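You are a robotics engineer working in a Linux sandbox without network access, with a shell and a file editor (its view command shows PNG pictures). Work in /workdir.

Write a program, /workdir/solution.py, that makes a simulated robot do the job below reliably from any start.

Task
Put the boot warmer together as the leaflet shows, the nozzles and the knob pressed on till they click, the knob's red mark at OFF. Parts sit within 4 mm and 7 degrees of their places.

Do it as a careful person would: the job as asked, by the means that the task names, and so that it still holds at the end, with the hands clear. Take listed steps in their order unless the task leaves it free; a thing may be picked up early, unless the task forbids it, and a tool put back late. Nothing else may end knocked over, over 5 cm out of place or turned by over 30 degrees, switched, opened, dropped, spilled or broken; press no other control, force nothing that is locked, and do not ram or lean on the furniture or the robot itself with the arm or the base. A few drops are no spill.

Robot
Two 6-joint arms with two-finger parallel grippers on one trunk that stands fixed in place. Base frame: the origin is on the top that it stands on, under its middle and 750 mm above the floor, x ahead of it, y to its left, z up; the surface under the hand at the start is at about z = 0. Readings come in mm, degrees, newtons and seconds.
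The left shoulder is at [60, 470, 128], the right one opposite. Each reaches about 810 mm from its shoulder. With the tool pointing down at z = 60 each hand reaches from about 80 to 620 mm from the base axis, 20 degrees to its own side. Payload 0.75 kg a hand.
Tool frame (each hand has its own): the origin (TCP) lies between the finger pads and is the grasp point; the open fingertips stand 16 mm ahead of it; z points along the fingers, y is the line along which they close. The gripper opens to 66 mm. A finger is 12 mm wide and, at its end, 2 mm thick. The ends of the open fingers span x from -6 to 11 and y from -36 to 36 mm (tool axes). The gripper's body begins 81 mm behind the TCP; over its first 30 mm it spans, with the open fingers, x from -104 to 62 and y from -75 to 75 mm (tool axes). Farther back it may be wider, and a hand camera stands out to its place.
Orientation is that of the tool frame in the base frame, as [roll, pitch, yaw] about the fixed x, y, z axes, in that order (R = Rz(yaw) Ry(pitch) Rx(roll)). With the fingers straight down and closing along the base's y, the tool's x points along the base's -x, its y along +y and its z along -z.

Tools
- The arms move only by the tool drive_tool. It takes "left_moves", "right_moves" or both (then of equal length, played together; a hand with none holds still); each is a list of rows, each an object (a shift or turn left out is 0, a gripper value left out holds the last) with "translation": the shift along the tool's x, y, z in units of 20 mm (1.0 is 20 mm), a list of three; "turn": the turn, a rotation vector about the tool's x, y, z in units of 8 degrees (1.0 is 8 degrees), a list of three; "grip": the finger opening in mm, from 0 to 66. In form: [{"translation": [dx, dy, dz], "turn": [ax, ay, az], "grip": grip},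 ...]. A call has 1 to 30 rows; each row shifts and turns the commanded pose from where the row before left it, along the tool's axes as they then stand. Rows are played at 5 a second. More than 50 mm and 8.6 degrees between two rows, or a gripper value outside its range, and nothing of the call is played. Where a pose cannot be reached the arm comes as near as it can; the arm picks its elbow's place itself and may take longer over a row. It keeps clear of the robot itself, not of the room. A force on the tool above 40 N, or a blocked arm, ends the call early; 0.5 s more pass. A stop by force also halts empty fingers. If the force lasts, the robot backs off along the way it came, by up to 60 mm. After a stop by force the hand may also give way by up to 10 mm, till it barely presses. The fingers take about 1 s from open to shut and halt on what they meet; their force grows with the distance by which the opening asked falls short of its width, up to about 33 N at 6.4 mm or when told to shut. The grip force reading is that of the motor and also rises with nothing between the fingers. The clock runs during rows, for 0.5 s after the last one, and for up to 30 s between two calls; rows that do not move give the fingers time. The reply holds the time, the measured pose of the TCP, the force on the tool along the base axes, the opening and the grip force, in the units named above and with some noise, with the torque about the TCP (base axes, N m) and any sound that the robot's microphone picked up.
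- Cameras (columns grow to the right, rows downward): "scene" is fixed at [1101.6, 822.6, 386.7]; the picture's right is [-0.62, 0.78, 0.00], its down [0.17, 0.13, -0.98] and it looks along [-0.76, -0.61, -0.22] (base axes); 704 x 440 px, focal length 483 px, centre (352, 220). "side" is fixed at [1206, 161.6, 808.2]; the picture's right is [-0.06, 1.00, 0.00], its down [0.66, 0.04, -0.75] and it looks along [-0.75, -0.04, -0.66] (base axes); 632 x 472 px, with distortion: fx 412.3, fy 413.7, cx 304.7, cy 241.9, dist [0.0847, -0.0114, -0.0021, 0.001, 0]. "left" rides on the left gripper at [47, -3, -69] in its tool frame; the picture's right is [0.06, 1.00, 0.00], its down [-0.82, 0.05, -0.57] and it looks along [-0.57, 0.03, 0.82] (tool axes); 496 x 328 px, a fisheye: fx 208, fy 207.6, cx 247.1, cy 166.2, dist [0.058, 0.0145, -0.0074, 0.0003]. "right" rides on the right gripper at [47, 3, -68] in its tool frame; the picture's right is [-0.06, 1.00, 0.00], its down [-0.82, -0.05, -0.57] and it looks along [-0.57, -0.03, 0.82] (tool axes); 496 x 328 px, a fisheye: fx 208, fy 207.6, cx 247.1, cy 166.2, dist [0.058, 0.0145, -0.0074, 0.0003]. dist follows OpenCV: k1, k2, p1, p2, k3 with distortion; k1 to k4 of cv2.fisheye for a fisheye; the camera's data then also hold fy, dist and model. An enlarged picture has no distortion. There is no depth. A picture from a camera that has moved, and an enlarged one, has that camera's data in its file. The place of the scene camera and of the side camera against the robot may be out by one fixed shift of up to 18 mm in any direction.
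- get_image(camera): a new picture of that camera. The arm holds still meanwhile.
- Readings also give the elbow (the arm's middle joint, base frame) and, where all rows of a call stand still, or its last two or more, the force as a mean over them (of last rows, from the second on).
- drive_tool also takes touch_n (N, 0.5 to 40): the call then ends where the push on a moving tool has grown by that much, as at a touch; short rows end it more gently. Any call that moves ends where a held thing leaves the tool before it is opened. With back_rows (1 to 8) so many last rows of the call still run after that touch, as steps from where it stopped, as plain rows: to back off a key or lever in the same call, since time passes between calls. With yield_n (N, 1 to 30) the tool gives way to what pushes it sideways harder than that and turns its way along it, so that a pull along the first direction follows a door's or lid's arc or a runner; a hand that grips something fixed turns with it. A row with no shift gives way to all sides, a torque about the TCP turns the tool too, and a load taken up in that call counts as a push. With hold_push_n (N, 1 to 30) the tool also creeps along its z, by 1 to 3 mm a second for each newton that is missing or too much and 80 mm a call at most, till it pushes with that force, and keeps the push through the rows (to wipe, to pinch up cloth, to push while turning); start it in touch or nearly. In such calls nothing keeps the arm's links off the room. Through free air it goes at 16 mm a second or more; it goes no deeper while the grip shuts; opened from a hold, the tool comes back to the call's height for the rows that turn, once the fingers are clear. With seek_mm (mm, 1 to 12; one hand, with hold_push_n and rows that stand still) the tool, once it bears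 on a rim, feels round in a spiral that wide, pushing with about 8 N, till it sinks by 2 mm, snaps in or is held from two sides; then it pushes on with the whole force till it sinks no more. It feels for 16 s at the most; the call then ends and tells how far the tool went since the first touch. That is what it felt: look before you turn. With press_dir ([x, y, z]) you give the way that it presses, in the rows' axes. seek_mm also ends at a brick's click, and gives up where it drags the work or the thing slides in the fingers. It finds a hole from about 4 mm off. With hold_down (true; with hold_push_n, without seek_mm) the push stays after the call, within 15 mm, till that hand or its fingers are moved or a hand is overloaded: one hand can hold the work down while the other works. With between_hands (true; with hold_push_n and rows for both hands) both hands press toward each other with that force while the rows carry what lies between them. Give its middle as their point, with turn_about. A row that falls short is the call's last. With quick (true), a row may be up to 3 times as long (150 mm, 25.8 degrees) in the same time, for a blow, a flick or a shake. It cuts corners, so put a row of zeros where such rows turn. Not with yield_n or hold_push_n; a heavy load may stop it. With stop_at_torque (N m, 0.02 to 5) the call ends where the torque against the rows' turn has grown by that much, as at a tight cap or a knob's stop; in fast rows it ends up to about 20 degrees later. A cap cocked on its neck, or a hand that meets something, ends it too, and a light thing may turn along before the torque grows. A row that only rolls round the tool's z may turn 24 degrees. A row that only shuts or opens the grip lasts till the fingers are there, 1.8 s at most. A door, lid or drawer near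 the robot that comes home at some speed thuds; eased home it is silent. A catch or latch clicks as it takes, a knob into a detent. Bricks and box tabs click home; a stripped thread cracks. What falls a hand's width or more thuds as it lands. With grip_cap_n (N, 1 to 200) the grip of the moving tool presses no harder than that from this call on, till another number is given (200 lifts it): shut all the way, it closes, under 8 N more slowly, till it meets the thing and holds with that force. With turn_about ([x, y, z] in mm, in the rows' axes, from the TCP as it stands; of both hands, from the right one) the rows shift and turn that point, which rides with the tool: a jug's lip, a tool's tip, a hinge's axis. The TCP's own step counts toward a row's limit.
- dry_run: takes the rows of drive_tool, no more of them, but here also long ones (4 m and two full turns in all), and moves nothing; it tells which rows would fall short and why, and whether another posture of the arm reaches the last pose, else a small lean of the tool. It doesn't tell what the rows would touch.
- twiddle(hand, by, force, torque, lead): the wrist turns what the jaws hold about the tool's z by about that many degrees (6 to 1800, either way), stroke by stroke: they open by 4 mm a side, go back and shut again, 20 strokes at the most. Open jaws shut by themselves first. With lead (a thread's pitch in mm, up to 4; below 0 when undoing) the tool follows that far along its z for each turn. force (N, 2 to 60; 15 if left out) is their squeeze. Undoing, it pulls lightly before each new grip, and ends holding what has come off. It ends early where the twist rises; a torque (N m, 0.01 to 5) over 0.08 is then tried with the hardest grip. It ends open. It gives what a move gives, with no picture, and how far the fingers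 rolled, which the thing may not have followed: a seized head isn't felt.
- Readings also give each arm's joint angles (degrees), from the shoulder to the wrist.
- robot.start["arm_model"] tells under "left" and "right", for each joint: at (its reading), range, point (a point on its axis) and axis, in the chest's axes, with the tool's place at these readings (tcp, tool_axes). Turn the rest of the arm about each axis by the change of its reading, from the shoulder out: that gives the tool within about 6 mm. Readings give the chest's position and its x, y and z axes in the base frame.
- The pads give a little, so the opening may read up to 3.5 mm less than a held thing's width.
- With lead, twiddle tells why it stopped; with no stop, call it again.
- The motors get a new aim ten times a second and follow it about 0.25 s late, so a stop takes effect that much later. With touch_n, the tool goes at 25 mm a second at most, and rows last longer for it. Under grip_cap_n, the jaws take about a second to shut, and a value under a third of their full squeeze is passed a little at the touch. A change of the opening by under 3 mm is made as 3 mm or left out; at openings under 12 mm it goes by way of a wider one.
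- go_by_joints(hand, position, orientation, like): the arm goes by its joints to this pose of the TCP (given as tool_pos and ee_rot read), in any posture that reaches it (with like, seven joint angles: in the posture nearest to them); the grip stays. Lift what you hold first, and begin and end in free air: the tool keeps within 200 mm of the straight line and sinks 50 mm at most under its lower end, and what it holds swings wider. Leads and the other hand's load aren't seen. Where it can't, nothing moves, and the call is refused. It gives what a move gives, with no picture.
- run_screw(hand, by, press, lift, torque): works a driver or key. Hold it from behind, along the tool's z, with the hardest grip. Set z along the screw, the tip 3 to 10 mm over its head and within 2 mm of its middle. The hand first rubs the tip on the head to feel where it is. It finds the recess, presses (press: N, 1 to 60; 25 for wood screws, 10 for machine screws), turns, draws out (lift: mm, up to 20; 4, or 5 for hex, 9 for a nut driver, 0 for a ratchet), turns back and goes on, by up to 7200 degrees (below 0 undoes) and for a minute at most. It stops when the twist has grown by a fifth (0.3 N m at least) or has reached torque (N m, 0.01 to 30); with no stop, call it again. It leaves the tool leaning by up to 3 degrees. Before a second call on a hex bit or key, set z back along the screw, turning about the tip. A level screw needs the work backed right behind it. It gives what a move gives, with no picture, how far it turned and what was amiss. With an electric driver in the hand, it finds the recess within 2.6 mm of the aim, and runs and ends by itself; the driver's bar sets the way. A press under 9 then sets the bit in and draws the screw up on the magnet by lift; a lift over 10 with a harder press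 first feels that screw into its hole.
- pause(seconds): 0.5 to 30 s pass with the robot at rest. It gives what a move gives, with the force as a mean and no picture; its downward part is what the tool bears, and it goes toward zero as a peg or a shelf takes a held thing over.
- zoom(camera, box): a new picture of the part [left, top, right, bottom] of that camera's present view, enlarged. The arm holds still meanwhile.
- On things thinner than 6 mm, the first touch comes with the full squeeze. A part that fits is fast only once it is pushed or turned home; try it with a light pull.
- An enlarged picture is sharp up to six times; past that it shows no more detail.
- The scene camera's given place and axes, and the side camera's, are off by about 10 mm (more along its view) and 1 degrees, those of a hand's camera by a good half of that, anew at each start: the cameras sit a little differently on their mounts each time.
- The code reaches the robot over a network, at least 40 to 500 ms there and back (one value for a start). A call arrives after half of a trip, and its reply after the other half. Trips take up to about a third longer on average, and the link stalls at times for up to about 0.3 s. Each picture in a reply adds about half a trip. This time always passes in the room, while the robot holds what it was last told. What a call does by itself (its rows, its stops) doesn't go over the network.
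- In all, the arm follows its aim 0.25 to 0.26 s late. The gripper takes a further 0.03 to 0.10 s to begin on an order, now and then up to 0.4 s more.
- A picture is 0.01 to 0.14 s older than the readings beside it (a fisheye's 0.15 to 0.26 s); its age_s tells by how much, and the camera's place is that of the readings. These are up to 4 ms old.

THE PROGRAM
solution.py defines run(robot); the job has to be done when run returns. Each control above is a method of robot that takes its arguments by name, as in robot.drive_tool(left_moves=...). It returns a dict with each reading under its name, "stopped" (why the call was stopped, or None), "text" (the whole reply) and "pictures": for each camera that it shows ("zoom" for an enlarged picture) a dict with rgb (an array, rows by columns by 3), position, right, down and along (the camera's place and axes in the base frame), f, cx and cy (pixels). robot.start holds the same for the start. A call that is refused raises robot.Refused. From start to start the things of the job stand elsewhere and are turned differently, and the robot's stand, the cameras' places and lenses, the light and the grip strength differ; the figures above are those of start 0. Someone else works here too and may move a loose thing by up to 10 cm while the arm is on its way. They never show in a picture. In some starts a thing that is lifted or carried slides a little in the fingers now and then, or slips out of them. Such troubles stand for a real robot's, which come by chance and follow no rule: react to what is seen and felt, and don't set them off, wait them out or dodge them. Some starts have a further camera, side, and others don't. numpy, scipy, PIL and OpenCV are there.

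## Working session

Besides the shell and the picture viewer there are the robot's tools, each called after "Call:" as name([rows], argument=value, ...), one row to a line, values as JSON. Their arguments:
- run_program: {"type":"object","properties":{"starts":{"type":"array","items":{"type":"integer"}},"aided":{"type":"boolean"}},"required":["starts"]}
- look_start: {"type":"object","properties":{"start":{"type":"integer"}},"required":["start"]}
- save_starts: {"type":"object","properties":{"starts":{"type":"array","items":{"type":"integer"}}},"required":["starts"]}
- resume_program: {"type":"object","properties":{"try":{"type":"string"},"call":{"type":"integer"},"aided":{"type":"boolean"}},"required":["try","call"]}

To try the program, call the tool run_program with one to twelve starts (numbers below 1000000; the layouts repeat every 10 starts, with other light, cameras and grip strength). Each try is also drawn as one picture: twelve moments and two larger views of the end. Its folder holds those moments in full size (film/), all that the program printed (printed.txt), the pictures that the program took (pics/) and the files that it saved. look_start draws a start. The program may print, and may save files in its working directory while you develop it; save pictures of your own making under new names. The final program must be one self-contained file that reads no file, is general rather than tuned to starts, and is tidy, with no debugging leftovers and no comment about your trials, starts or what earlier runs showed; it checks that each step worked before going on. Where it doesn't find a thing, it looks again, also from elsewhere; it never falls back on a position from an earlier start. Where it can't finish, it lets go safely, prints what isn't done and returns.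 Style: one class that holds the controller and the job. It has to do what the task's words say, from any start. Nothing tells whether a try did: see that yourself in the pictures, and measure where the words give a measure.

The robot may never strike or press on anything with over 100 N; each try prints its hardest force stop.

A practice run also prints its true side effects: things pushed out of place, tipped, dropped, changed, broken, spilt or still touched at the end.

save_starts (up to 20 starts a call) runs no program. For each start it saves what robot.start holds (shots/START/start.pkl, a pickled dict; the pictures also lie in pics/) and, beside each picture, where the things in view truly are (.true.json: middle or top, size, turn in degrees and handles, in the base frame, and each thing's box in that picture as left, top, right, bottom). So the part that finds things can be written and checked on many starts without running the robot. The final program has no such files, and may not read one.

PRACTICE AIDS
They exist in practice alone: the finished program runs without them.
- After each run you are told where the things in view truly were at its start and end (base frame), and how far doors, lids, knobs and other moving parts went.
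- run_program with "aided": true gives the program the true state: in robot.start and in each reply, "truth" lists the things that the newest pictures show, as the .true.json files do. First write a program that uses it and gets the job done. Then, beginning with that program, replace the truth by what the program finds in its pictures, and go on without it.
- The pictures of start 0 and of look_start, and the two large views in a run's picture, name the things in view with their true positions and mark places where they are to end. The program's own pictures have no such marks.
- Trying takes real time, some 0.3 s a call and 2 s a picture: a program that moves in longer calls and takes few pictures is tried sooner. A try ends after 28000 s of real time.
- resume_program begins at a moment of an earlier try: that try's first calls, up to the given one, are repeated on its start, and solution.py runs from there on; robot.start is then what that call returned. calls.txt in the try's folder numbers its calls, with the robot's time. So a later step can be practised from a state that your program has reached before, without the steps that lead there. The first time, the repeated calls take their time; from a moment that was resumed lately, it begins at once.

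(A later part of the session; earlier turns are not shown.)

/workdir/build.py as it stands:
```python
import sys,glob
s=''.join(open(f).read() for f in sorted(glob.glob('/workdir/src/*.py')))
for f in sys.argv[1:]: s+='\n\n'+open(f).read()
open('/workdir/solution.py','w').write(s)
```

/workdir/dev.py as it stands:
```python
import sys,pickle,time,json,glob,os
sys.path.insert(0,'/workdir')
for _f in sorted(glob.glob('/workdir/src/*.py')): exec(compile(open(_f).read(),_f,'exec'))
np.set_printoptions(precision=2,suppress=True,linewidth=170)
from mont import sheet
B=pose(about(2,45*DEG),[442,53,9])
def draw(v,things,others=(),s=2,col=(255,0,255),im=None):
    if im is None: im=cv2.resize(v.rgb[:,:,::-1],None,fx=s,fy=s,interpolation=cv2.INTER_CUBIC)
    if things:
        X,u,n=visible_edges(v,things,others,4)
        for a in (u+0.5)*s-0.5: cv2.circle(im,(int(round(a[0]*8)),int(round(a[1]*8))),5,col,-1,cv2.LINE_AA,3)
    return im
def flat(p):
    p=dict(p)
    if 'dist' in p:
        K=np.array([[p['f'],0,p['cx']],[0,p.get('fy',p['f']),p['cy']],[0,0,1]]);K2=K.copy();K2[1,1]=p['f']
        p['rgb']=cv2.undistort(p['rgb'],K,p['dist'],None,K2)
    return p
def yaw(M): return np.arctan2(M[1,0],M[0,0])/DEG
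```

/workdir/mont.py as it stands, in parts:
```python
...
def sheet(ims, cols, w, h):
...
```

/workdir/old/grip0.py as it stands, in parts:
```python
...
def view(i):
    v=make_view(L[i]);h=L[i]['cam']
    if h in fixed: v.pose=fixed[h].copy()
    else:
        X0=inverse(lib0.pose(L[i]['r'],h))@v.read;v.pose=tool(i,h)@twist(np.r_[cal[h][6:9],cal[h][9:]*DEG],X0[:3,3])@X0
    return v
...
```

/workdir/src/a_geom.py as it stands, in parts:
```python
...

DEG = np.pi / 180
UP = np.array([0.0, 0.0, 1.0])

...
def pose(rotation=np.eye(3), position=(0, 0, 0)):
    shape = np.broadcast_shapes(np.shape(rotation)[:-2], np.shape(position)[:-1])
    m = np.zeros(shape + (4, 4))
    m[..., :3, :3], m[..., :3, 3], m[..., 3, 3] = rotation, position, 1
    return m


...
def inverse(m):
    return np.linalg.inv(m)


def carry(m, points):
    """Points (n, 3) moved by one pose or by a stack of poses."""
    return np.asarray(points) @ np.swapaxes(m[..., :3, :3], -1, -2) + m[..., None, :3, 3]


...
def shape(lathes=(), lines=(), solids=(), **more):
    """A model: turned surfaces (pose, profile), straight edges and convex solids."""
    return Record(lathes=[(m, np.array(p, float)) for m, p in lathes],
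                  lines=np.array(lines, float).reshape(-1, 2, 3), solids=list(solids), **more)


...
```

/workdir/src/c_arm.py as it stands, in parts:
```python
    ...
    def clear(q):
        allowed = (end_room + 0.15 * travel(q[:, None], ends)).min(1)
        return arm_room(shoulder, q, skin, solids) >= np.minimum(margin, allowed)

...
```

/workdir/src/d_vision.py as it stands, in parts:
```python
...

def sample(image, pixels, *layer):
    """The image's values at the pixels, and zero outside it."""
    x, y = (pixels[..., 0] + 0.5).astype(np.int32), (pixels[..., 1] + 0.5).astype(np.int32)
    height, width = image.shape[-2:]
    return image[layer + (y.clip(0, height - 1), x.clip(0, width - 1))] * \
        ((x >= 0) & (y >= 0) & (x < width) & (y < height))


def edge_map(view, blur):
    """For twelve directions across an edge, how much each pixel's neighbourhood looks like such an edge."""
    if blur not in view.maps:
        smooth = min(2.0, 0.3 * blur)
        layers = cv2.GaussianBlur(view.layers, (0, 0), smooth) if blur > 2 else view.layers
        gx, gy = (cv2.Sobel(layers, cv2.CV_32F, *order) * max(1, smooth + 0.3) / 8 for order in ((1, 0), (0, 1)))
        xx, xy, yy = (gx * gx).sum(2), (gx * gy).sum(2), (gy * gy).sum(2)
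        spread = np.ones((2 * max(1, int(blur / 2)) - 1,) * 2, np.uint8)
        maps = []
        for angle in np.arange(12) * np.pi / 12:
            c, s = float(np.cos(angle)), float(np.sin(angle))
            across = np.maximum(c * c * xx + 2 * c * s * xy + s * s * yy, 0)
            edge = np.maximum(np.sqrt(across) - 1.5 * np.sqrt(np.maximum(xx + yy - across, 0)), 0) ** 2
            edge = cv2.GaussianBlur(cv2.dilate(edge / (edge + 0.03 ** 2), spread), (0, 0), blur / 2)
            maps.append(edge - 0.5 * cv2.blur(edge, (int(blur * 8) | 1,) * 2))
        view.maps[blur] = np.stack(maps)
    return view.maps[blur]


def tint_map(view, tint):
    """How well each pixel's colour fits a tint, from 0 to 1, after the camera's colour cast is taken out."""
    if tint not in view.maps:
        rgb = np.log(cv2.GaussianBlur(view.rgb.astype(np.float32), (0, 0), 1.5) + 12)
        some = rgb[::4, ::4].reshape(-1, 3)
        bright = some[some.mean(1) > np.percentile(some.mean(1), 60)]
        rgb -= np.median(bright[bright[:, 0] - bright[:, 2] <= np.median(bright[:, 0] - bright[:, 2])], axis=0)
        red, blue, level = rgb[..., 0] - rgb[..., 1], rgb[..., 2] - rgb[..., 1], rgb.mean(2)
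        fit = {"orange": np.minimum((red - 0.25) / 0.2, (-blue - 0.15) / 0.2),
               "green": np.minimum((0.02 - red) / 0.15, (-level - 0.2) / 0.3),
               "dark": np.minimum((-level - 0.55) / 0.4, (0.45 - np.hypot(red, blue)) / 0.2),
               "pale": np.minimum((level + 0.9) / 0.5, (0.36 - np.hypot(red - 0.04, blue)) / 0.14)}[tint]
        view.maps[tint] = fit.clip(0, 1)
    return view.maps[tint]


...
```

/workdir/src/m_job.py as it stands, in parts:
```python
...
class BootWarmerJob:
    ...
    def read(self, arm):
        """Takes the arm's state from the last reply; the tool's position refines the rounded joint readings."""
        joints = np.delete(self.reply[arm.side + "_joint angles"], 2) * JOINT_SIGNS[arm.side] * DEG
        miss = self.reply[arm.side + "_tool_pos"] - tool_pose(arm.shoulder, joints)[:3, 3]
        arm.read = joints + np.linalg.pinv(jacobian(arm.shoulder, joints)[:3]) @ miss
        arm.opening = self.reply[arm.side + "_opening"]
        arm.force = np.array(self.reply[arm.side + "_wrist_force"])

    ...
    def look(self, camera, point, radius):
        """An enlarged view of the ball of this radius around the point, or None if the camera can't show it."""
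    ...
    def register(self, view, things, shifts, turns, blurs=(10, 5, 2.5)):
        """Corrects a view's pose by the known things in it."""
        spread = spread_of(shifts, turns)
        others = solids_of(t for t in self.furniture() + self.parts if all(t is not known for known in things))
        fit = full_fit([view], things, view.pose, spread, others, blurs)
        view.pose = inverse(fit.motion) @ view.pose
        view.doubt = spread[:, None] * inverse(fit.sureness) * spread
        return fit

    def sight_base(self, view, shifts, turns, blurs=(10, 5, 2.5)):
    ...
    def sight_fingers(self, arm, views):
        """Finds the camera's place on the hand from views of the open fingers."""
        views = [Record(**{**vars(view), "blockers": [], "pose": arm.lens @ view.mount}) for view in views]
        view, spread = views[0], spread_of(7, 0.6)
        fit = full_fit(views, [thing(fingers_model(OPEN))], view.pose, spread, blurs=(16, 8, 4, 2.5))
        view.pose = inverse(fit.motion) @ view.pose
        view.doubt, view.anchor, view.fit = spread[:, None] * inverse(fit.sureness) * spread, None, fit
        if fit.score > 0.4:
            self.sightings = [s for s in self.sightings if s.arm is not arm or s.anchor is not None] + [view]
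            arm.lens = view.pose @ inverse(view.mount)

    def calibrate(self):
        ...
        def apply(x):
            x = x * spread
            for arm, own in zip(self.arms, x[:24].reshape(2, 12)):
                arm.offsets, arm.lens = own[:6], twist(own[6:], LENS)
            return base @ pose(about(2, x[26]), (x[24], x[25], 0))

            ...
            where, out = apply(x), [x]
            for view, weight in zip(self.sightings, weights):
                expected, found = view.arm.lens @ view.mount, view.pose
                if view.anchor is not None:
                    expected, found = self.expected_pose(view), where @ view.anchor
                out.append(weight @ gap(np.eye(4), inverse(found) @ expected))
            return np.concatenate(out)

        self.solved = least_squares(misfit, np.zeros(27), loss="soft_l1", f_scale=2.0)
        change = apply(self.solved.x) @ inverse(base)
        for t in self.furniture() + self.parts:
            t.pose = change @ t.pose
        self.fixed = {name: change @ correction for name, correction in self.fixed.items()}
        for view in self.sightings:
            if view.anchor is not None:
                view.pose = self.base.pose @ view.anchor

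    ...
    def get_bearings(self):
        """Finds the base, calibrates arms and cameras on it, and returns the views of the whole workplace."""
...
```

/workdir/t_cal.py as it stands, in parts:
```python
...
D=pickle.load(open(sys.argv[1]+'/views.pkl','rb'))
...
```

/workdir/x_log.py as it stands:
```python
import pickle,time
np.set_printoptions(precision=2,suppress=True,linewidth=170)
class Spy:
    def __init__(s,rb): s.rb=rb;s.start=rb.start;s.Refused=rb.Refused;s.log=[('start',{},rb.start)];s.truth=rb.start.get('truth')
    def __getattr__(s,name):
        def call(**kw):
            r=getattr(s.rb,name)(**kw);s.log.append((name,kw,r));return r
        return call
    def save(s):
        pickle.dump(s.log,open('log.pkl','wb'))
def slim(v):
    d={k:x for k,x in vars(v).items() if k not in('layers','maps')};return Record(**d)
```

```bash
cd /workdir; ls -la runs/012_start0/pics | head; cat runs/012_start0/printed.txt; tail -5 runs/012_start3/calls.txt; cat show.py; python3 show.py | head -130; free -m; nproc
```

```text
total 4876
drwxr-xr-x 2 agent agent   4096 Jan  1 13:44 .
drwxr-xr-x 4 agent agent   4096 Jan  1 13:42 ..
-rw-r--r-- 1 agent agent    270 Jan  1  1970 000_left.json
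-rw-r--r-- 1 agent agent 240748 Jan  1  1970 000_left.png
-rw-r--r-- 1 agent agent    272 Jan  1  1970 000_right.json
-rw-r--r-- 1 agent agent 214718 Jan  1  1970 000_right.png
-rw-r--r-- 1 agent agent    196 Jan  1  1970 000_scene.json
-rw-r--r-- 1 agent agent 471371 Jan  1  1970 000_scene.png
-rw-r--r-- 1 agent agent    273 Jan  1  1970 000_side.json
26 78.3 s drive_tool
27 78.4 s zoom
28 78.9 s zoom
29 86.5 s drive_tool
30 93.2 s drive_tool
import pickle, json, glob, numpy as np, cv2
for n in range(20):
    try: s=pickle.load(open(f'shots/{n}/start.pkl','rb'))
    except: continue
    th={}
    for f in sorted(glob.glob(f'shots/{n}/pics/*.true.json')):
        for t in json.load(open(f))['things']:
            th[(t['name'],tuple(t.get('centre',[0])))]=t
    print('== start',n,list(s['pictures']), 'L',s['left_tool_pos'],'R',s['right_tool_pos'], 'scene', s['pictures']['scene']['position'], s['pictures']['scene']['f'],s['pictures']['scene']['rgb'].shape, s['pictures'].get('side',{}).get('position'), s['chest position'])
    if n<10 or n==12:
      for k,t in sorted(th.items()):
        print('   ',t['name'],t.get('centre'),t.get('size'),t.get('yaw'),t.get('tilt'),t.get('foot_top_z'))
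== start 0 ['scene', 'right', 'left', 'side'] L [312.4, 732.5, 230.3] R [328.7, -131.6, 241.7] scene [1101.6  822.6  386.7] 482.8 (440, 704, 3) [1206.   161.6  808.2] [0.1, -0.1, 128.0]
    boot nozzle [318.0, -248.0, 25.0] [50.0, 50.0, 67.0] 130.0 90 [0.0, 50.0]
    boot nozzle [655.0, 202.0, 43.0] [50.0, 50.0, 67.0] 45.0 0 [9.0, 76.0]
    boot warmer base [442.0, 53.0, 46.0] [260.0, 140.0, 73.0] 45.0 0 [9.0, 82.0]
    boot warmer leaflet [156.0, 241.0, 133.0] [420.0, 193.0, 265.0] 42.0 0 [0.0, 265.0]
    empty cider bottle [85.0, 792.0, 200.0] [74.0, 74.0, 300.0] -45.0 0 [50.0, 350.0]
    empty drink can [141.0, 1018.0, 111.0] [66.0, 66.0, 122.0] -67.0 0 [50.0, 172.0]
    empty drink can [148.0, 912.0, 111.0] [66.0, 66.0, 122.0] -23.0 0 [50.0, 172.0]
    long air tube [170.0, -210.0, 83.0] [37.0, 37.0, 165.0] -155.0 0 [0.0, 165.0]
    long air tube [568.0, 270.0, 92.0] [37.0, 37.0, 165.0] -6.0 0 [9.0, 174.0]
    mitten nozzle [393.0, -178.0, 18.0] [41.0, 41.0, 74.0] 8.0 100 [-13.0, 49.0]
    mitten nozzle [620.0, 133.0, 28.0] [41.0, 41.0, 74.0] 47.0 101 [1.0, 54.0]
    short air tube [291.0, -51.0, 62.0] [37.0, 37.0, 105.0] 45.0 0 [9.0, 114.0]
    short air tube [546.0, 204.0, 62.0] [37.0, 37.0, 105.0] 45.0 0 [9.0, 114.0]
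    timer knob [358.0, 217.0, 10.0] [32.0, 32.0, 20.0] 33.0 0 [0.0, 20.0]
    warmer parts board [421.0, 74.0, 15.0] [600.0, 220.0, 29.0] 45.0 0 [0.0, 29.0]
    yellow t-shirt [555.0, 599.0, 34.0] None None None None
== start 1 ['scene', 'right', 'left', 'side'] L [296.2, 195.1, 286.2] R [337.4, -107.3, 240.8] scene [ 175.7 -798.7  471.3] 541.2 (440, 704, 3) [1107.3 -145.4  601.9] [0.1, -0.0, 128.0]
    boot nozzle [208.0, -277.0, 25.0] [50.0, 50.0, 67.0] 51.0 90 [-10.0, 60.0]
    boot nozzle [655.0, 202.0, 43.0] [50.0, 50.0, 67.0] 45.0 0 [9.0, 76.0]
    boot warmer base [442.0, 53.0, 46.0] [260.0, 140.0, 73.0] 45.0 0 [9.0, 82.0]
    boot warmer leaflet [191.0, 264.0, 133.0] [420.0, 193.0, 265.0] 37.0 0 [0.0, 265.0]
    long air tube [163.0, -242.0, 18.0] [37.0, 37.0, 165.0] -40.0 89 [-4.0, 39.0]
    long air tube [595.0, 253.0, 92.0] [37.0, 37.0, 165.0] 45.0 0 [9.0, 174.0]
    mitten nozzle [233.0, -9.0, 28.0] [41.0, 41.0, 74.0] -49.0 101 [-3.0, 58.0]
    mitten nozzle [601.0, 148.0, 46.0] [41.0, 41.0, 74.0] 45.0 0 [9.0, 83.0]
    short air tube [330.0, 175.0, 53.0] [37.0, 37.0, 105.0] -139.0 0 [0.0, 105.0]
    short air tube [528.0, 231.0, 62.0] [37.0, 37.0, 105.0] 97.0 0 [9.0, 114.0]
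    timer knob [418.0, 253.0, 10.0] [32.0, 32.0, 20.0] 67.0 0 [0.0, 20.0]
    warmer parts board [421.0, 74.0, 15.0] [600.0, 220.0, 29.0] 45.0 0 [0.0, 29.0]
== start 3 ['scene', 'right', 'left', 'side'] L [310.7, 169.6, 241.8] R [278.9, -80.3, 283.8] scene [1548.9  -92.3  677.9] 604.4 (440, 704, 3) [974.  -76.2 875.4] [0.1, -0.0, 127.9]
    boot nozzle [229.0, -238.0, 25.0] [50.0, 50.0, 67.0] 176.0 90 [-5.0, 56.0]
    boot nozzle [744.0, 189.0, 25.0] [50.0, 50.0, 67.0] -45.0 90 [-6.0, 56.0]
    boot warmer base [442.0, 53.0, 46.0] [260.0, 140.0, 73.0] 45.0 0 [9.0, 82.0]
    boot warmer leaflet [177.0, 235.0, 133.0] [420.0, 193.0, 265.0] 30.0 0 [0.0, 265.0]
    long air tube [157.0, -204.0, 18.0] [37.0, 37.0, 165.0] 143.0 89 [-3.0, 38.0]
    long air tube [682.0, 134.0, 83.0] [37.0, 37.0, 165.0] -64.0 0 [0.0, 165.0]
    mitten nozzle [360.0, -108.0, 28.0] [41.0, 41.0, 74.0] 117.0 101 [-6.0, 61.0]
    mitten nozzle [545.0, 206.0, 46.0] [41.0, 41.0, 74.0] -156.0 0 [9.0, 83.0]
    short air tube [263.0, 55.0, 62.0] [37.0, 37.0, 105.0] 157.0 0 [9.0, 114.0]
    short air tube [584.0, 35.0, 53.0] [37.0, 37.0, 105.0] -81.0 0 [0.0, 105.0]
    timer knob [490.0, 246.0, 19.0] [32.0, 32.0, 20.0] 10.0 0 [9.0, 29.0]
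    warmer parts board [421.0, 74.0, 15.0] [600.0, 220.0, 29.0] 45.0 0 [0.0, 29.0]
== start 4 ['scene', 'right', 'left', 'side'] L [322.2, 148.1, 241.8] R [271.3, -104.2, 291.8] scene [ 244.3 -765.8  388.7] 597.8 (440, 704, 3) [1103.2  -21.3 1128.9] [0.1, -0.1, 128.1]
    boot nozzle [390.0, -230.0, 25.0] [50.0, 50.0, 67.0] 151.0 90 [-6.0, 56.0]
    boot nozzle [655.0, 202.0, 43.0] [50.0, 50.0, 67.0] 45.0 0 [9.0, 76.0]
    boot warmer base [442.0, 53.0, 46.0] [260.0, 140.0, 73.0] 45.0 0 [9.0, 82.0]
    boot warmer leaflet [184.0, 241.0, 133.0] [420.0, 193.0, 265.0] 45.0 0 [0.0, 265.0]
    long air tube [150.0, -169.0, 83.0] [37.0, 37.0, 165.0] 164.0 0 [0.0, 165.0]
    long air tube [650.0, 84.0, 83.0] [37.0, 37.0, 165.0] -105.0 0 [0.0, 165.0]
    mitten nozzle [272.0, -27.0, 28.0] [41.0, 41.0, 74.0] 26.0 101 [1.0, 54.0]
    mitten nozzle [601.0, 149.0, 46.0] [41.0, 41.0, 74.0] 45.0 0 [9.0, 83.0]
    short air tube [542.0, -11.0, 53.0] [37.0, 37.0, 105.0] -128.0 0 [0.0, 105.0]
    short air tube [546.0, 204.0, 62.0] [37.0, 37.0, 105.0] 45.0 0 [9.0, 114.0]
    timer knob [414.0, 271.0, 10.0] [32.0, 32.0, 20.0] -94.0 0 [0.0, 20.0]
    warmer parts board [421.0, 74.0, 15.0] [600.0, 220.0, 29.0] 45.0 0 [0.0, 29.0]
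== start 5 ['scene', 'right', 'left', 'side'] L [326.5, 138.9, 241.1] R [322.8, -145.9, 242.2] scene [1281.1  -11.3  413.2] 604.4 (440, 704, 3) [1658.   117.5 1253.3] [-0.0, -0.0, 127.8]
    boot nozzle [240.0, -242.0, 25.0] [50.0, 50.0, 67.0] -81.0 90 [0.0, 50.0]
    boot nozzle [655.0, 202.0, 43.0] [50.0, 50.0, 67.0] 45.0 0 [9.0, 76.0]
    boot warmer base [442.0, 53.0, 46.0] [260.0, 140.0, 73.0] 45.0 0 [9.0, 82.0]
    boot warmer leaflet [185.0, 269.0, 133.0] [420.0, 193.0, 265.0] 36.0 0 [0.0, 265.0]
    long air tube [204.0, -120.0, 92.0] [37.0, 37.0, 165.0] 143.0 0 [9.0, 174.0]
    long air tube [567.0, 233.0, 92.0] [37.0, 37.0, 165.0] 53.0 0 [9.0, 174.0]
    mitten nozzle [340.0, -104.0, 28.0] [41.0, 41.0, 74.0] -37.0 101 [1.0, 54.0]
    mitten nozzle [604.0, 35.0, 19.0] [41.0, 41.0, 74.0] -153.0 101 [-14.0, 51.0]
    short air tube [338.0, 141.0, 62.0] [37.0, 37.0, 105.0] -20.0 0 [9.0, 114.0]
    short air tube [733.0, 172.0, 53.0] [37.0, 37.0, 105.0] -87.0 0 [0.0, 105.0]
    timer knob [443.0, 199.0, 19.0] [32.0, 32.0, 20.0] -53.0 0 [9.0, 29.0]
    warmer parts board [421.0, 74.0, 15.0] [600.0, 220.0, 29.0] 45.0 0 [0.0, 29.0]
== start 6 ['scene', 'right', 'left', 'side'] L [266.8, 115.1, 288.7] R [341.5, -93.7, 241.4] scene [1185.6  351.8  471.3] 546.5 (440, 704, 3) [1309.   124.4 1052.3] [0.0, -0.2, 127.9]
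    boot nozzle [276.0, -180.0, 34.0] [50.0, 50.0, 67.0] 108.0 90 [9.0, 59.0]
    boot nozzle [710.0, 148.0, 24.0] [50.0, 50.0, 67.0] -17.0 90 [-6.0, 55.0]
    boot warmer base [442.0, 53.0, 46.0] [260.0, 140.0, 73.0] 45.0 0 [9.0, 82.0]
    boot warmer leaflet [216.0, 279.0, 133.0] [420.0, 193.0, 265.0] 45.0 0 [0.0, 265.0]
    long air tube [262.0, -271.0, 83.0] [37.0, 37.0, 165.0] -26.0 0 [0.0, 165.0]
    long air tube [585.0, 154.0, 92.0] [37.0, 37.0, 165.0] 58.0 0 [9.0, 174.0]
    mitten nozzle [411.0, -181.0, 19.0] [41.0, 41.0, 74.0] -43.0 101 [-14.0, 51.0]
    mitten nozzle [667.0, 112.0, 18.0] [41.0, 41.0, 74.0] 58.0 100 [-14.0, 50.0]
    short air tube [193.0, -2.0, 62.0] [37.0, 37.0, 105.0] -162.0 0 [9.0, 114.0]
    short air tube [546.0, 204.0, 62.0] [37.0, 37.0, 105.0] 45.0 0 [9.0, 114.0]
    timer knob [440.0, 209.0, 19.0] [32.0, 32.0, 20.0] -104.0 0 [9.0, 29.0]
    warmer parts board [421.0, 74.0, 15.0] [600.0, 220.0, 29.0] 45.0 0 [0.0, 29.0]
== start 7 ['scene', 'right', 'left', 'side'] L [311.9, 167.7, 242.4] R [396.3, -471.0, 235.6] scene [1268.5  197.8  376.4] 604.4 (440, 704, 3) [1558.6  410.5 1296.7] [0.1, 0.0, 128.1]
    boot nozzle [185.0, -178.0, 25.0] [50.0, 50.0, 67.0] -115.0 90 [0.0, 50.0]
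    boot nozzle [671.0, 194.0, 34.0] [50.0, 50.0, 67.0] 24.0 90 [5.0, 64.0]
    boot warmer base [442.0, 53.0, 46.0] [260.0, 140.0, 73.0] 45.0 0 [9.0, 82.0]
    boot warmer leaflet [204.0, 270.0, 133.0] [420.0, 193.0, 265.0] 55.0 0 [0.0, 265.0]
    long air tube [227.0, -125.0, 92.0] [37.0, 37.0, 165.0] 72.0 0 [9.0, 174.0]
    long air tube [572.0, 281.0, 92.0] [37.0, 37.0, 165.0] -64.0 0 [9.0, 174.0]
    mitten nozzle [361.0, -204.0, 19.0] [41.0, 41.0, 74.0] -108.0 101 [-16.0, 54.0]
    mitten nozzle [642.0, 92.0, 19.0] [41.0, 41.0, 74.0] 5.0 101 [-17.0, 54.0]
    short air tube [280.0, 55.0, 62.0] [37.0, 37.0, 105.0] -64.0 0 [9.0, 114.0]
    short air tube [602.0, 157.0, 62.0] [37.0, 37.0, 105.0] 114.0 0 [9.0, 114.0]
    timer knob [404.0, 204.0, 19.0] [32.0, 32.0, 20.0] -96.0 0 [9.0, 29.0]
    warmer parts board [421.0, 74.0, 15.0] [600.0, 220.0, 29.0] 45.0 0 [0.0, 29.0]
== start 8 ['scene', 'right', 'left', 'side'] L [301.3, 743.5, 230.5] R [343.7, -85.5, 240.4] scene [1277.5  265.3  587.8] 481.4 (440, 704, 3) [1800.   206.3 1202.6] [-0.0, 0.2, 128.0]
    boot nozzle [160.0, -173.0, 24.0] [50.0, 50.0, 67.0] -134.0 90 [-11.0, 60.0]
    boot nozzle [655.0, 202.0, 43.0] [50.0, 50.0, 67.0] 45.0 0 [9.0, 76.0]
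    boot warmer base [442.0, 53.0, 46.0] [260.0, 140.0, 73.0] 45.0 0 [9.0, 82.0]
    boot warmer leaflet [150.0, 260.0, 133.0] [420.0, 193.0, 265.0] 35.0 0 [0.0, 265.0]
    empty cider bottle [85.0, 792.0, 200.0] [74.0, 74.0, 300.0] -45.0 0 [50.0, 350.0]
    empty drink can [141.0, 1018.0, 111.0] [66.0, 66.0, 122.0] -67.0 0 [50.0, 172.0]
    empty drink can [148.0, 912.0, 111.0] [66.0, 66.0, 122.0] -23.0 0 [50.0, 172.0]
    long air tube [221.0, -249.0, 83.0] [37.0, 37.0, 165.0] -109.0 0 [0.0, 165.0]
    long air tube [595.0, 253.0, 92.0] [37.0, 37.0, 165.0] 45.0 0 [9.0, 174.0]
    mitten nozzle [356.0, -132.0, 28.0] [41.0, 41.0, 74.0] 25.0 101 [-4.0, 59.0]
    mitten nozzle [601.0, 148.0, 46.0] [41.0, 41.0, 74.0] 45.0 0 [9.0, 83.0]
    short air tube [276.0, 160.0, 18.0] [37.0, 37.0, 105.0] -132.0 88 [-6.0, 42.0]
    short air tube [546.0, 204.0, 62.0] [37.0, 37.0, 105.0] 45.0 0 [9.0, 114.0]
    timer knob [383.0, 251.0, 10.0] [32.0, 32.0, 20.0] -123.0 0 [0.0, 20.0]
    warmer parts board [421.0, 74.0, 15.0] [600.0, 220.0, 29.0] 45.0 0 [0.0, 29.0]
    yellow t-shirt [555.0, 599.0, 34.0] None None None None
== start 9 ['scene', 'right', 'left', 'side'] L [300.1, 189.9, 278.7] R [397.0, -469.7, 273.0] scene [1223.6  112.8  538. ] 585.4 (440, 704, 3) [ 118.4 -977.5  892. ] [0.1, -0.1, 128.1]
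    boot nozzle [236.0, -136.0, 34.0] [50.0, 50.0, 67.0] 164.0 90 [9.0, 59.0]
    boot nozzle [655.0, 202.0, 43.0] [50.0, 50.0, 67.0] 45.0 0 [9.0, 76.0]
    boot warmer base [442.0, 53.0, 46.0] [260.0, 140.0, 73.0] 45.0 0 [9.0, 82.0]
    boot warmer leaflet [144.0, 257.0, 133.0] [420.0, 193.0, 265.0] 43.0 0 [0.0, 265.0]
    long air tube [265.0, -275.0, 83.0] [37.0, 37.0, 165.0] -46.0 0 [0.0, 165.0]
    long air tube [677.0, 115.0, 83.0] [37.0, 37.0, 165.0] -143.0 0 [0.0, 165.0]
    mitten nozzle [398.0, -138.0, 19.0] [41.0, 41.0, 74.0] -13.0 101 [-15.0, 52.0]
    mitten nozzle [601.0, 148.0, 46.0] [41.0, 41.0, 74.0] 45.0 0 [9.0, 83.0]
    short air tube [308.0, 148.0, 53.0] [37.0, 37.0, 105.0] -84.0 0 [0.0, 105.0]
    short air tube [561.0, 238.0, 62.0] [37.0, 37.0, 105.0] -161.0 0 [9.0, 114.0]
    timer knob [426.0, 287.0, 10.0] [32.0, 32.0, 20.0] 47.0 0 [0.0, 20.0]
    warmer parts board [421.0, 74.0, 15.0] [600.0, 220.0, 29.0] 45.0 0 [0.0, 29.0]
== start 10 ['scene', 'right', 'left', 'side'] L [312.5, 732.4, 230.4] R [336.1, -111.6, 240.8] scene [1355.2   64.9  515.3] 492.9 (440, 704, 3) [ 790.6  579.3 1021.8] [0.0, -0.0, 128.1]
== start 11 ['scene', 'right', 'left', 'side'] L [304.7, 181.1, 242.8] R [347.4, -69.8, 240.3] scene [1158.6    9.   508.2] 553.2 (440, 704, 3) [1514.3  113.2 1300.2] [0.0, -0.1, 128.2]
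== start 12 ['scene', 'right', 'left', 'side'] L [314.6, 164.0, 281.6] R [397.3, -469.5, 274.4] scene [1202.2  200.   532.6] 588.5 (440, 704, 3) [1566.7  160.6 1337. ] [-0.1, 0.2, 128.2]
    boot nozzle [293.0, -257.0, 25.0] [50.0, 50.0, 67.0] -90.0 90 [0.0, 50.0]
    boot nozzle [655.0, 202.0, 43.0] [50.0, 50.0, 67.0] 45.0 0 [9.0, 76.0]
               total        used        free      shared  buff/cache   available
Mem:            3984         346        3574          13         281        3638
Swap:              0           0           0
2
```

```bash
cd /workdir; cat t_cal.py; cat mont.py; cat x2.py | head -40
```

```text
from dev import *
D=pickle.load(open(sys.argv[1]+'/views.pkl','rb'))
def fat(s):
    v=make_view(dict(rgb=s.rgb,f=s.f,cx=s.centre[0]+.5,cy=s.centre[1]+.5,right=s.read[:3,0],down=s.read[:3,1],along=s.read[:3,2],position=s.read[:3,3]),np.eye(4),s.blockers)
    for k,x in vars(s).items(): setattr(v,k,x)
    return v
if __name__=='__main__':
  base=thing(BASE,D['base']);board=thing(BOARD,D['board']);print(inverse(base.pose)@board.pose);ims=[]
  for s in D['S']:
    v=fat(s);a=v.arm
    if v.anchor is None:
        g=gap(np.eye(4),inverse(v.pose)@a.lens@v.mount);print(a.side,'fingers',v.fit.score,g[:3],g[3:]/DEG,v.pose[:3,3],np.sqrt(np.diag(v.doubt))/spread_of(1,1));ims.append(draw(v,[thing(fingers_model(66))],s=1))
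    else:
        g=gap(np.eye(4),inverse(v.pose)@tool_pose(a.shoulder,v.joints+a.offsets)@a.lens@v.mount);print(a.side,v.joints/DEG,g[:3],g[3:]/DEG,np.sqrt(np.diag(v.doubt))/spread_of(1,1));ims.append(draw(v,[base,board],s=1))
  cv2.imwrite('tmp/a.jpg',sheet(ims,5,360,360))
import pickle, numpy as np, cv2, sys
def load(n): return pickle.load(open(f'shots/{n}/start.pkl','rb'))
def sheet(ims, cols, w, h):
    rows=(len(ims)+cols-1)//cols
    out=np.zeros((rows*h,cols*w,3),np.uint8)
    for i,im in enumerate(ims):
        s=min(w/im.shape[1],h/im.shape[0])
        r=cv2.resize(im,None,fx=s,fy=s,interpolation=cv2.INTER_AREA if s<1 else cv2.INTER_CUBIC)
        r=r[:h,:w]
        out[(i//cols)*h:(i//cols)*h+r.shape[0],(i%cols)*w:(i%cols)*w+r.shape[1]]=r
    return out
if __name__=='__main__':
  for name,ns in (('a',[0,1,3,4,5,6]),('b',[7,8,9,12,10,11]),('c',[13,14,15,16,18,19])):
    for cam in ('scene','side'):
        ims=[]
        for n in ns:
            im=load(n)['pictures'][cam]['rgb'][:,:,::-1].copy()
            cv2.putText(im,str(n),(5,25),0,0.9,(0,255,255),2)
            ims.append(im)
        cv2.imwrite(f'tmp/{cam}_{name}.jpg',sheet(ims,2,704,472 if cam=='side' else 440),[1,92])
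def run(robot):
    rb=Spy(robot);j=BootWarmerJob(rb);rec=[]
    for a in j.arms: j.rise(a)
    arm=j.arms[1];j.call_up(arm);j.go(arm,posture(arm.shoulder,pose(pointing(1.0,.7),(380,-30,340))))
    def note(t): rec.append((t,j.reply['t'],arm.aim.copy(),arm.read.copy(),j.reply['right_tool_pos']))
    def wait(t,n,s=0.5):
        for _ in range(n): j.reply=rb.pause(seconds=s);j.read(arm);note(t)
    note('arr');wait('arr',6);wait('arr',3,4)
    for k,d,n in((1,.25,12),(2,.15,10),(4,.1,9),(0,.07,8)):
        for sg in(1,-1,1):
            for _ in range(n): j.send(arm,[arm.aim+np.eye(6)[k]*sg*d*DEG]);note(f'ramp{k}')
        j.send(arm,[arm.aim-np.eye(6)[k]*d*n/3*DEG]);note('mid');wait('mid',1,3)
    for k,d in((1,3),(1,-4),(2,2),(2,-3)):
        j.send(arm,[arm.aim+np.eye(6)[k]*d*DEG]);note(f'step{k}');wait(f'step{k}',5);wait(f'step{k}',2,4)
    pickle.dump(rec,open('rec.pkl','wb'))
```

```bash
cd /workdir; cat > t_v.py <<'E'
from t_cal import *
print([ (v.camera,v.rgb.shape,round(v.f)) for v in D['V']+D['F']])
cv2.imwrite('tmp/a.jpg',sheet([v.rgb[:,:,::-1] for v in D['V']+D['F']],5,380,380))
E
python3 t_v.py runs/012_start6
```

```text
[('left', (496, 496, 3), 370), ('left', (496, 496, 3), 370), ('left', (496, 496, 3), 370), ('left', (496, 496, 3), 372), ('left', (496, 496, 3), 374), ('left', (496, 496, 3), 377), ('left', (496, 496, 3), 374), ('right', (496, 496, 3), 365), ('right', (496, 496, 3), 365), ('right', (496, 496, 3), 376), ('right', (496, 496, 3), 376), ('right', (496, 496, 3), 376), ('right', (496, 496, 3), 374), ('scene', (440, 704, 3), 595), ('side', (472, 632, 3), 766), ('scene', (440, 704, 3), 1078), ('scene', (440, 704, 3), 847), ('side', (472, 632, 3), 1525), ('side', (472, 632, 3), 1309)]
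```

View /workdir/tmp/a.jpg

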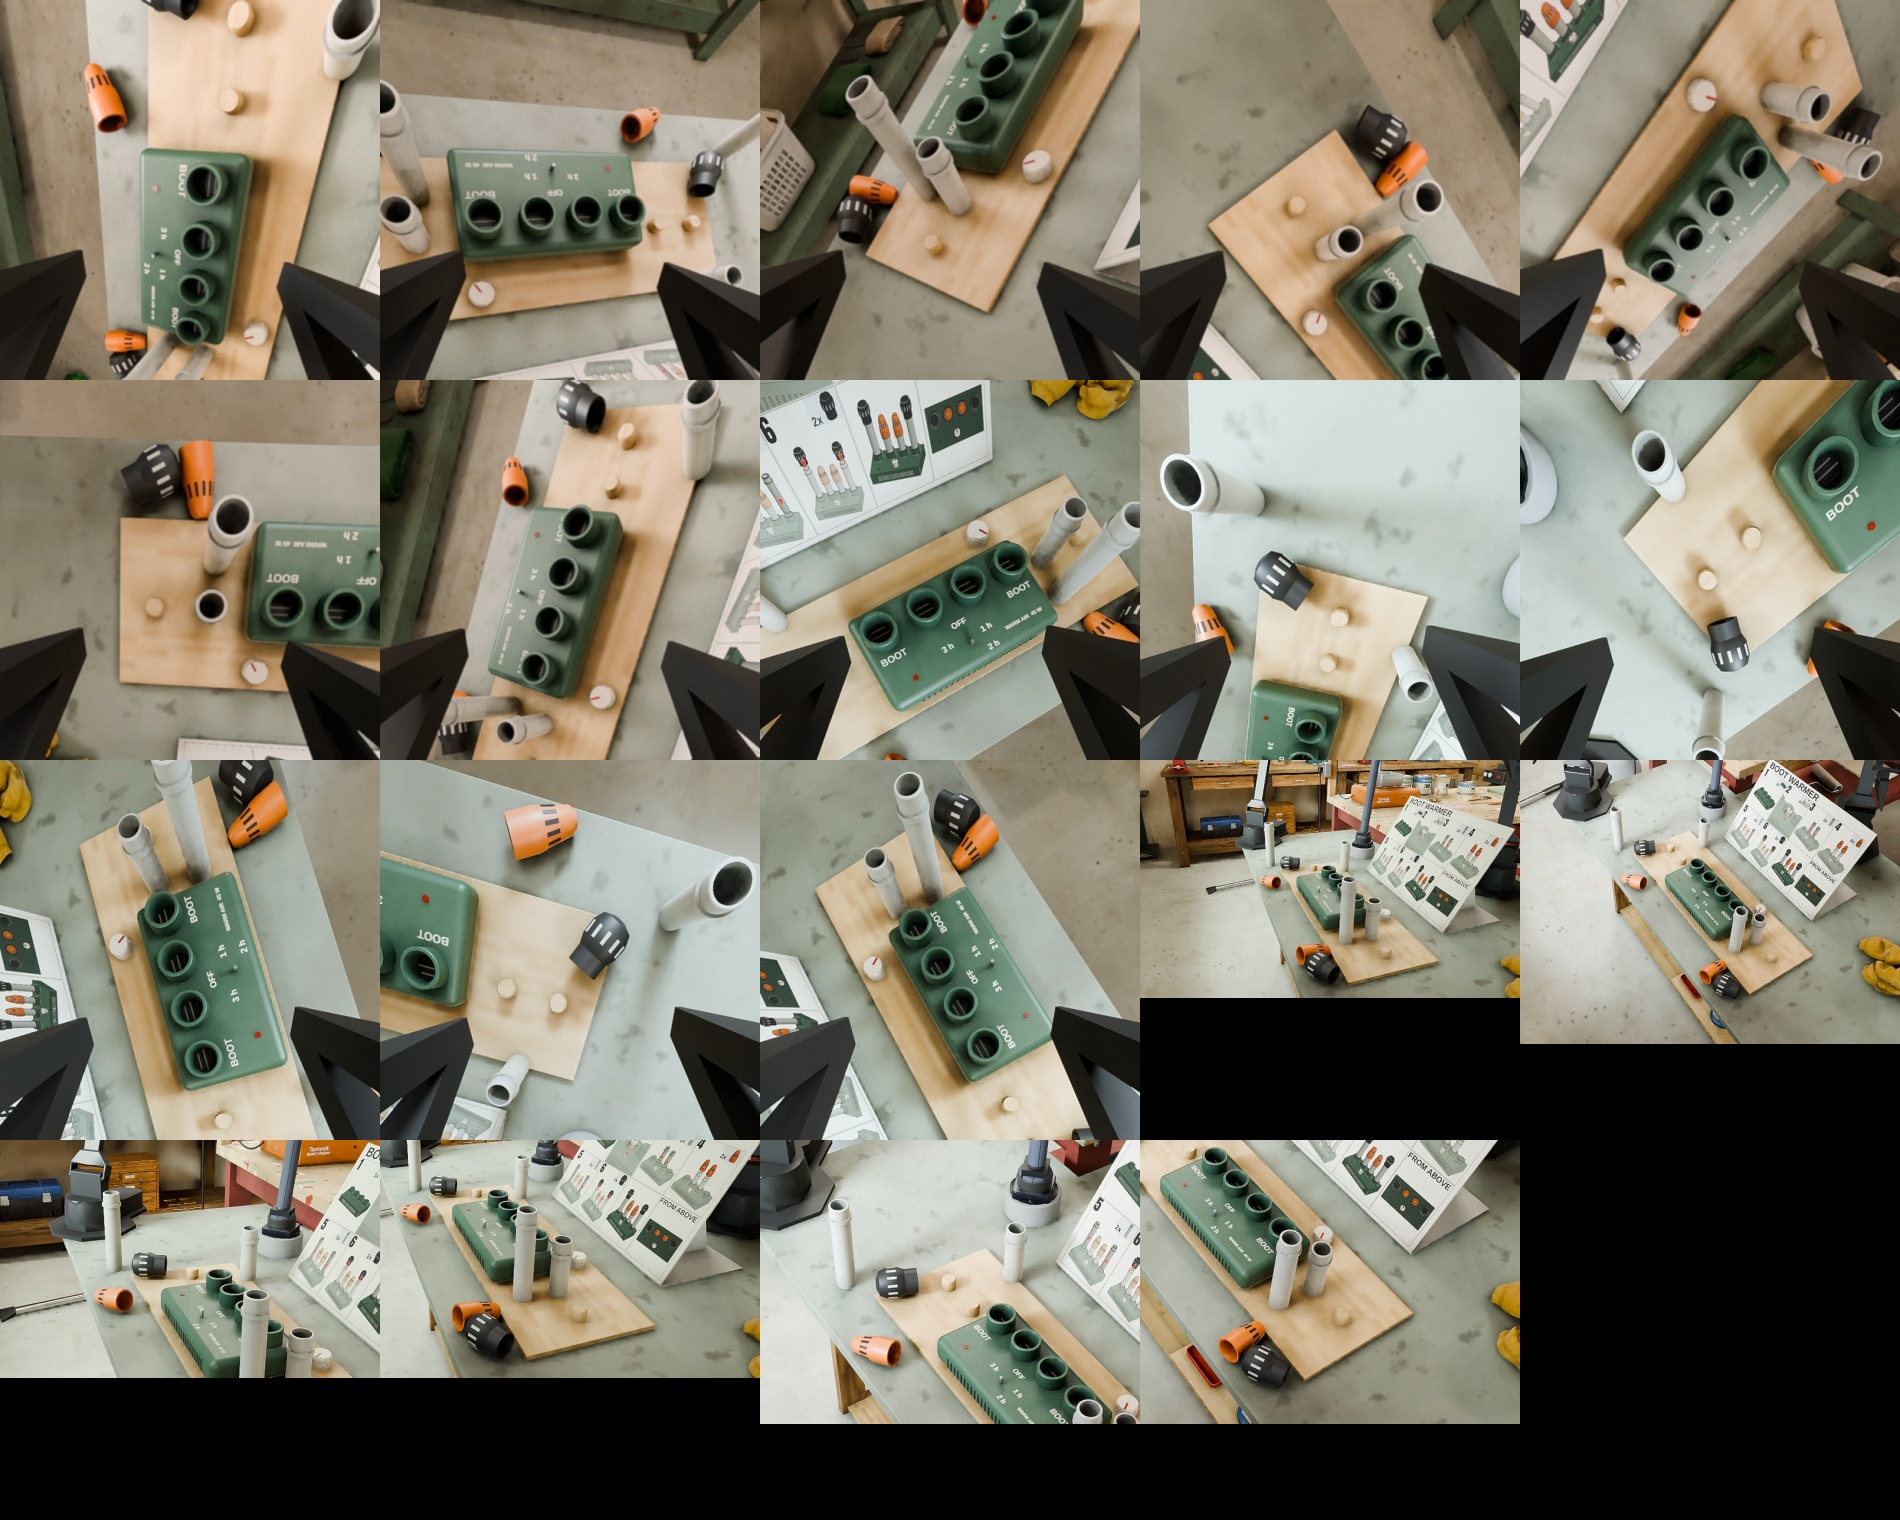

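```bash
cd /workdir; python3 - <<'E'
import re
p='src/d_vision.py';s=open(p).read()
s=s.replace('''def sample(image, pixels, *layer):
    """The image's values at the pixels, and zero outside it."""
    x, y = (pixels[..., 0] + 0.5).astype(np.int32), (pixels[..., 1] + 0.5).astype(np.int32)
    height, width = image.shape[-2:]
    return image[layer + (y.clip(0, height - 1), x.clip(0, width - 1))] * \\
        ((x >= 0) & (y >= 0) & (x < width) & (y < height))
''','''def packed(image):
    """A map of values from -1 to 1, kept in hundredths and with a border of zeros."""
    return np.pad((100 * image).astype(np.int8), 1)


def sample(image, pixels, layer=0):
    """A packed map's values at the pixels, and zero outside it."""
    height, width = image.shape[-2:]
    x, y = ((pixels[..., k] + 1.5).clip(0, size - 1).astype(np.int32) for k, size in enumerate((width, height)))
    return image.take((layer * height + y) * width + x) * np.float32(0.01)
''')
s=s.replace("maps.append(edge - 0.5 * cv2.blur(edge, (int(blur * 8) | 1,) * 2))","maps.append(packed(edge - 0.5 * cv2.blur(edge, (int(blur * 8) | 1,) * 2)))")
s=s.replace("view.maps[tint] = fit.clip(0, 1)","view.maps[tint] = packed(fit.clip(0, 1))")
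open(p,'w').write(s)
p='src/m_job.py';s=open(p).read()
s=s.replace("        view.doubt = spread[:, None] * inverse(fit.sureness) * spread\n        return fit","        view.doubt = spread[:, None] * inverse(fit.sureness) * spread\n        view.maps.clear()\n        return fit")
s=s.replace("        view.doubt, view.anchor, view.fit = spread[:, None] * inverse(fit.sureness) * spread, None, fit\n","        view.doubt, view.anchor = spread[:, None] * inverse(fit.sureness) * spread, None\n        for used in views:\n            used.maps.clear()\n")
s=s.replace("""        self.solved = least_squares(misfit, np.zeros(27), loss="soft_l1", f_scale=2.0)
        change = apply(self.solved.x) @ inverse(base)""","""        change = apply(least_squares(misfit, np.zeros(27), loss="soft_l1", f_scale=2.0).x) @ inverse(base)""")
open(p,'w').write(s)
p='src/a_geom.py';s=open(p).read()
s=s.replace("DEG = np.pi / 180\n","cv2.setNumThreads(1)\n\nDEG = np.pi / 180\n")
open(p,'w').write(s)
E
cat > x1.py <<'E'
def run(robot):
    import os,resource
    rb=Spy(robot);j=BootWarmerJob(rb);t0=time.process_time();w0=time.time()
    V=j.get_bearings()
    F=[j.look(c,j.base.pose[:3,3],450) for c in j.fixed]+[j.look(c,carry(j.base.pose,[(x,20,50)])[0],230) for c in j.fixed for x in(-230,200)]
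    print('cpu',time.process_time()-t0,'wall',time.time()-w0,'t',j.reply['t'],'MB',resource.getrusage(0).ru_maxrss/1e3,'base',j.base.pose[:3,3],len(j.sightings),{k:v for k,v in os.environ.items() if 'THREAD' in k})
    pickle.dump(dict(V=[slim(v) for v in V],F=[slim(v) for v in F if v],S=[slim(v) for v in j.sightings],arms=j.arms,base=j.base.pose,board=j.board.pose,fixed=j.fixed,start=rb.start),open('views.pkl','wb'))
E
python3 build.py x_log.py x1.py
```

```text
(no output)
```

Call:
run_program(starts=[0,1,4], aided=true)

```text
start 0: the program ran to its end; ended at 169 s after 65 calls; force stops 0; side effects: none; picture: runs/013_start0/film.png
truly, at the start (base frame, mm): long air tube middle [170.0, -210.0, 83.0], turned -155.0 degrees; short air tube middle [291.0, -51.0, 62.0], turned 45.0 degrees; short air tube middle [546.0, 204.0, 62.0], turned 45.0 degrees; long air tube middle [568.0, 270.0, 92.0], turned -6.0 degrees; boot nozzle middle [318.0, -248.0, 25.0], turned 130.0 degrees; mitten nozzle middle [393.0, -178.0, 18.0], turned 8.0 degrees; mitten nozzle middle [620.0, 133.0, 28.0], turned 47.0 degrees; boot nozzle middle [655.0, 202.0, 43.0], turned 45.0 degrees; timer knob middle [358.0, 217.0, 10.0], turned 33.0 degrees; empty cider bottle middle [85.0, 792.0, 200.0], turned -45.0 degrees; empty drink can middle [148.0, 912.0, 111.0], turned -23.0 degrees; boot warmer base middle [442.0, 53.0, 46.0], turned 45.0 degrees; warmer parts board middle [421.0, 74.0, 15.0], turned 45.0 degrees; yellow t-shirt middle [555.0, 599.0, 34.0], its own corners (two of the hem, then the upper outer ends) [[581.0, 663.0, 1.0], [578.0, 594.0, 1.0], [470.0, 528.0, 1.0], [510.0, 620.0, 1.0]], the middle of its top edge [529.0, 602.0, 64.0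], 17% lying open; empty drink can middle [141.0, 1018.0, 111.0], turned -67.0 degrees; boot warmer leaflet middle [156.0, 241.0, 133.0], turned 42.0 degrees
truly, at the end (base frame, mm): long air tube middle [170.0, -210.0, 83.0], turned -155.0 degrees; short air tube middle [291.0, -51.0, 62.0], turned 45.0 degrees; short air tube middle [546.0, 204.0, 62.0], turned 45.0 degrees; long air tube middle [568.0, 270.0, 92.0], turned -6.0 degrees; boot nozzle middle [318.0, -248.0, 25.0], turned 130.0 degrees; mitten nozzle middle [393.0, -178.0, 18.0], turned 8.0 degrees; mitten nozzle middle [620.0, 133.0, 28.0], turned 47.0 degrees; boot nozzle middle [655.0, 202.0, 43.0], turned 45.0 degrees; timer knob middle [358.0, 217.0, 10.0], turned 33.0 degrees; yellow t-shirt middle [555.0, 599.0, 34.0], its own corners (two of the hem, then the upper outer ends) [[581.0, 663.0, 1.0], [578.0, 594.0, 1.0], [470.0, 528.0, 1.0], [510.0, 620.0, 1.0]], the middle of its top edge [529.0, 602.0, 64.0], 17% lying open
cpu 12.45493237 wall 196.84165406227112 t 167.9 MB 256.56 base [443.77  52.62   9.  ] 15 {'OPENBLAS_NUM_THREADS': '1', 'OMP_NUM_THREADS': '1'}

start 1: the program ran to its end; ended at 156 s after 61 calls; force stops 0; side effects: none; picture: runs/013_start1/film.png
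truly, at the start (base frame, mm): long air tube middle [163.0, -242.0, 18.0], turned -40.0 degrees; short air tube middle [330.0, 175.0, 53.0], turned -139.0 degrees; short air tube middle [528.0, 231.0, 62.0], turned 97.0 degrees; long air tube middle [595.0, 253.0, 92.0], turned 45.0 degrees; boot nozzle middle [208.0, -277.0, 25.0], turned 51.0 degrees; mitten nozzle middle [233.0, -9.0, 28.0], turned -49.0 degrees; mitten nozzle middle [601.0, 148.0, 46.0], turned 45.0 degrees; boot nozzle middle [655.0, 202.0, 43.0], turned 45.0 degrees; timer knob middle [418.0, 253.0, 10.0], turned 67.0 degrees; boot warmer leaflet middle [191.0, 264.0, 133.0], turned 37.0 degrees; boot warmer base middle [442.0, 53.0, 46.0], turned 45.0 degrees; warmer parts board middle [421.0, 74.0, 15.0], turned 45.0 degrees
truly, at the end (base frame, mm): long air tube middle [163.0, -242.0, 18.0], turned -40.0 degrees; short air tube middle [330.0, 175.0, 53.0], turned -139.0 degrees; short air tube middle [528.0, 231.0, 62.0], turned 97.0 degrees; long air tube middle [595.0, 253.0, 92.0], turned 45.0 degrees; boot nozzle middle [208.0, -277.0, 25.0], turned 51.0 degrees; mitten nozzle middle [233.0, -9.0, 28.0], turned -49.0 degrees; mitten nozzle middle [601.0, 148.0, 46.0], turned 45.0 degrees; boot nozzle middle [655.0, 202.0, 43.0], turned 45.0 degrees; timer knob middle [418.0, 253.0, 10.0], turned 67.0 degrees; boot warmer leaflet middle [191.0, 264.0, 133.0], turned 37.0 degrees; yellow t-shirt middle [555.0, 599.0, 34.0], its own corners (two of the hem, then the upper outer ends) [[581.0, 663.0, 1.0], [578.0, 593.0, 1.0], [470.0, 528.0, 1.0], [510.0, 619.0, 1.0]], the middle of its top edge [529.0, 601.0, 64.0], 17% lying open
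cpu 12.914203050000001 wall 175.9451174736023 t 154.1 MB 255.372 base [437.91  53.02   9.  ] 15 {'OPENBLAS_NUM_THREADS': '1', 'OMP_NUM_THREADS': '1'}

start 4: the program ran to its end; ended at 176 s after 65 calls; force stops 0; side effects: none; picture: runs/013_start4/film.png
truly, at the start (base frame, mm): long air tube middle [150.0, -169.0, 83.0], turned 164.0 degrees; short air tube middle [542.0, -11.0, 53.0], turned -128.0 degrees; short air tube middle [546.0, 204.0, 62.0], turned 45.0 degrees; long air tube middle [650.0, 84.0, 83.0], turned -105.0 degrees; boot nozzle middle [390.0, -230.0, 25.0], turned 151.0 degrees; mitten nozzle middle [272.0, -27.0, 28.0], turned 26.0 degrees; mitten nozzle middle [601.0, 149.0, 46.0], turned 45.0 degrees; boot nozzle middle [655.0, 202.0, 43.0], turned 45.0 degrees; timer knob middle [414.0, 271.0, 10.0], turned -94.0 degrees; boot warmer leaflet middle [184.0, 241.0, 133.0], turned 45.0 degrees; boot warmer base middle [442.0, 53.0, 46.0], turned 45.0 degrees; warmer parts board middle [421.0, 74.0, 15.0], turned 45.0 degrees
truly, at the end (base frame, mm): long air tube middle [150.0, -169.0, 83.0], turned 164.0 degrees; short air tube middle [542.0, -11.0, 53.0], turned -128.0 degrees; short air tube middle [546.0, 204.0, 62.0], turned 45.0 degrees; long air tube middle [650.0, 84.0, 83.0], turned -105.0 degrees; boot nozzle middle [390.0, -230.0, 25.0], turned 151.0 degrees; mitten nozzle middle [272.0, -27.0, 28.0], turned 26.0 degrees; mitten nozzle middle [601.0, 149.0, 46.0], turned 45.0 degrees; boot nozzle middle [655.0, 202.0, 43.0], turned 45.0 degrees; timer knob middle [414.0, 271.0, 10.0], turned -94.0 degrees; boot warmer leaflet middle [184.0, 241.0, 133.0], turned 45.0 degrees; yellow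 t-shirt middle [555.0, 599.0, 34.0], its own corners (two of the hem, then the upper outer ends) [[581.0, 663.0, 1.0], [578.0, 594.0, 1.0], [470.0, 528.0, 1.0], [510.0, 620.0, 1.0]], the middle of its top edge [529.0, 602.0, 64.0], 17% lying open
cpu 11.998985659999999 wall 207.04770278930664 t 174.3 MB 249.032 base [444.28  51.71   9.  ] 15 {'OPENBLAS_NUM_THREADS': '1', 'OMP_NUM_THREADS': '1'}
```

```bash
cd /workdir; ls runs | tail -4
```

```text
012_start9
013_start0
013_start1
013_start4
```

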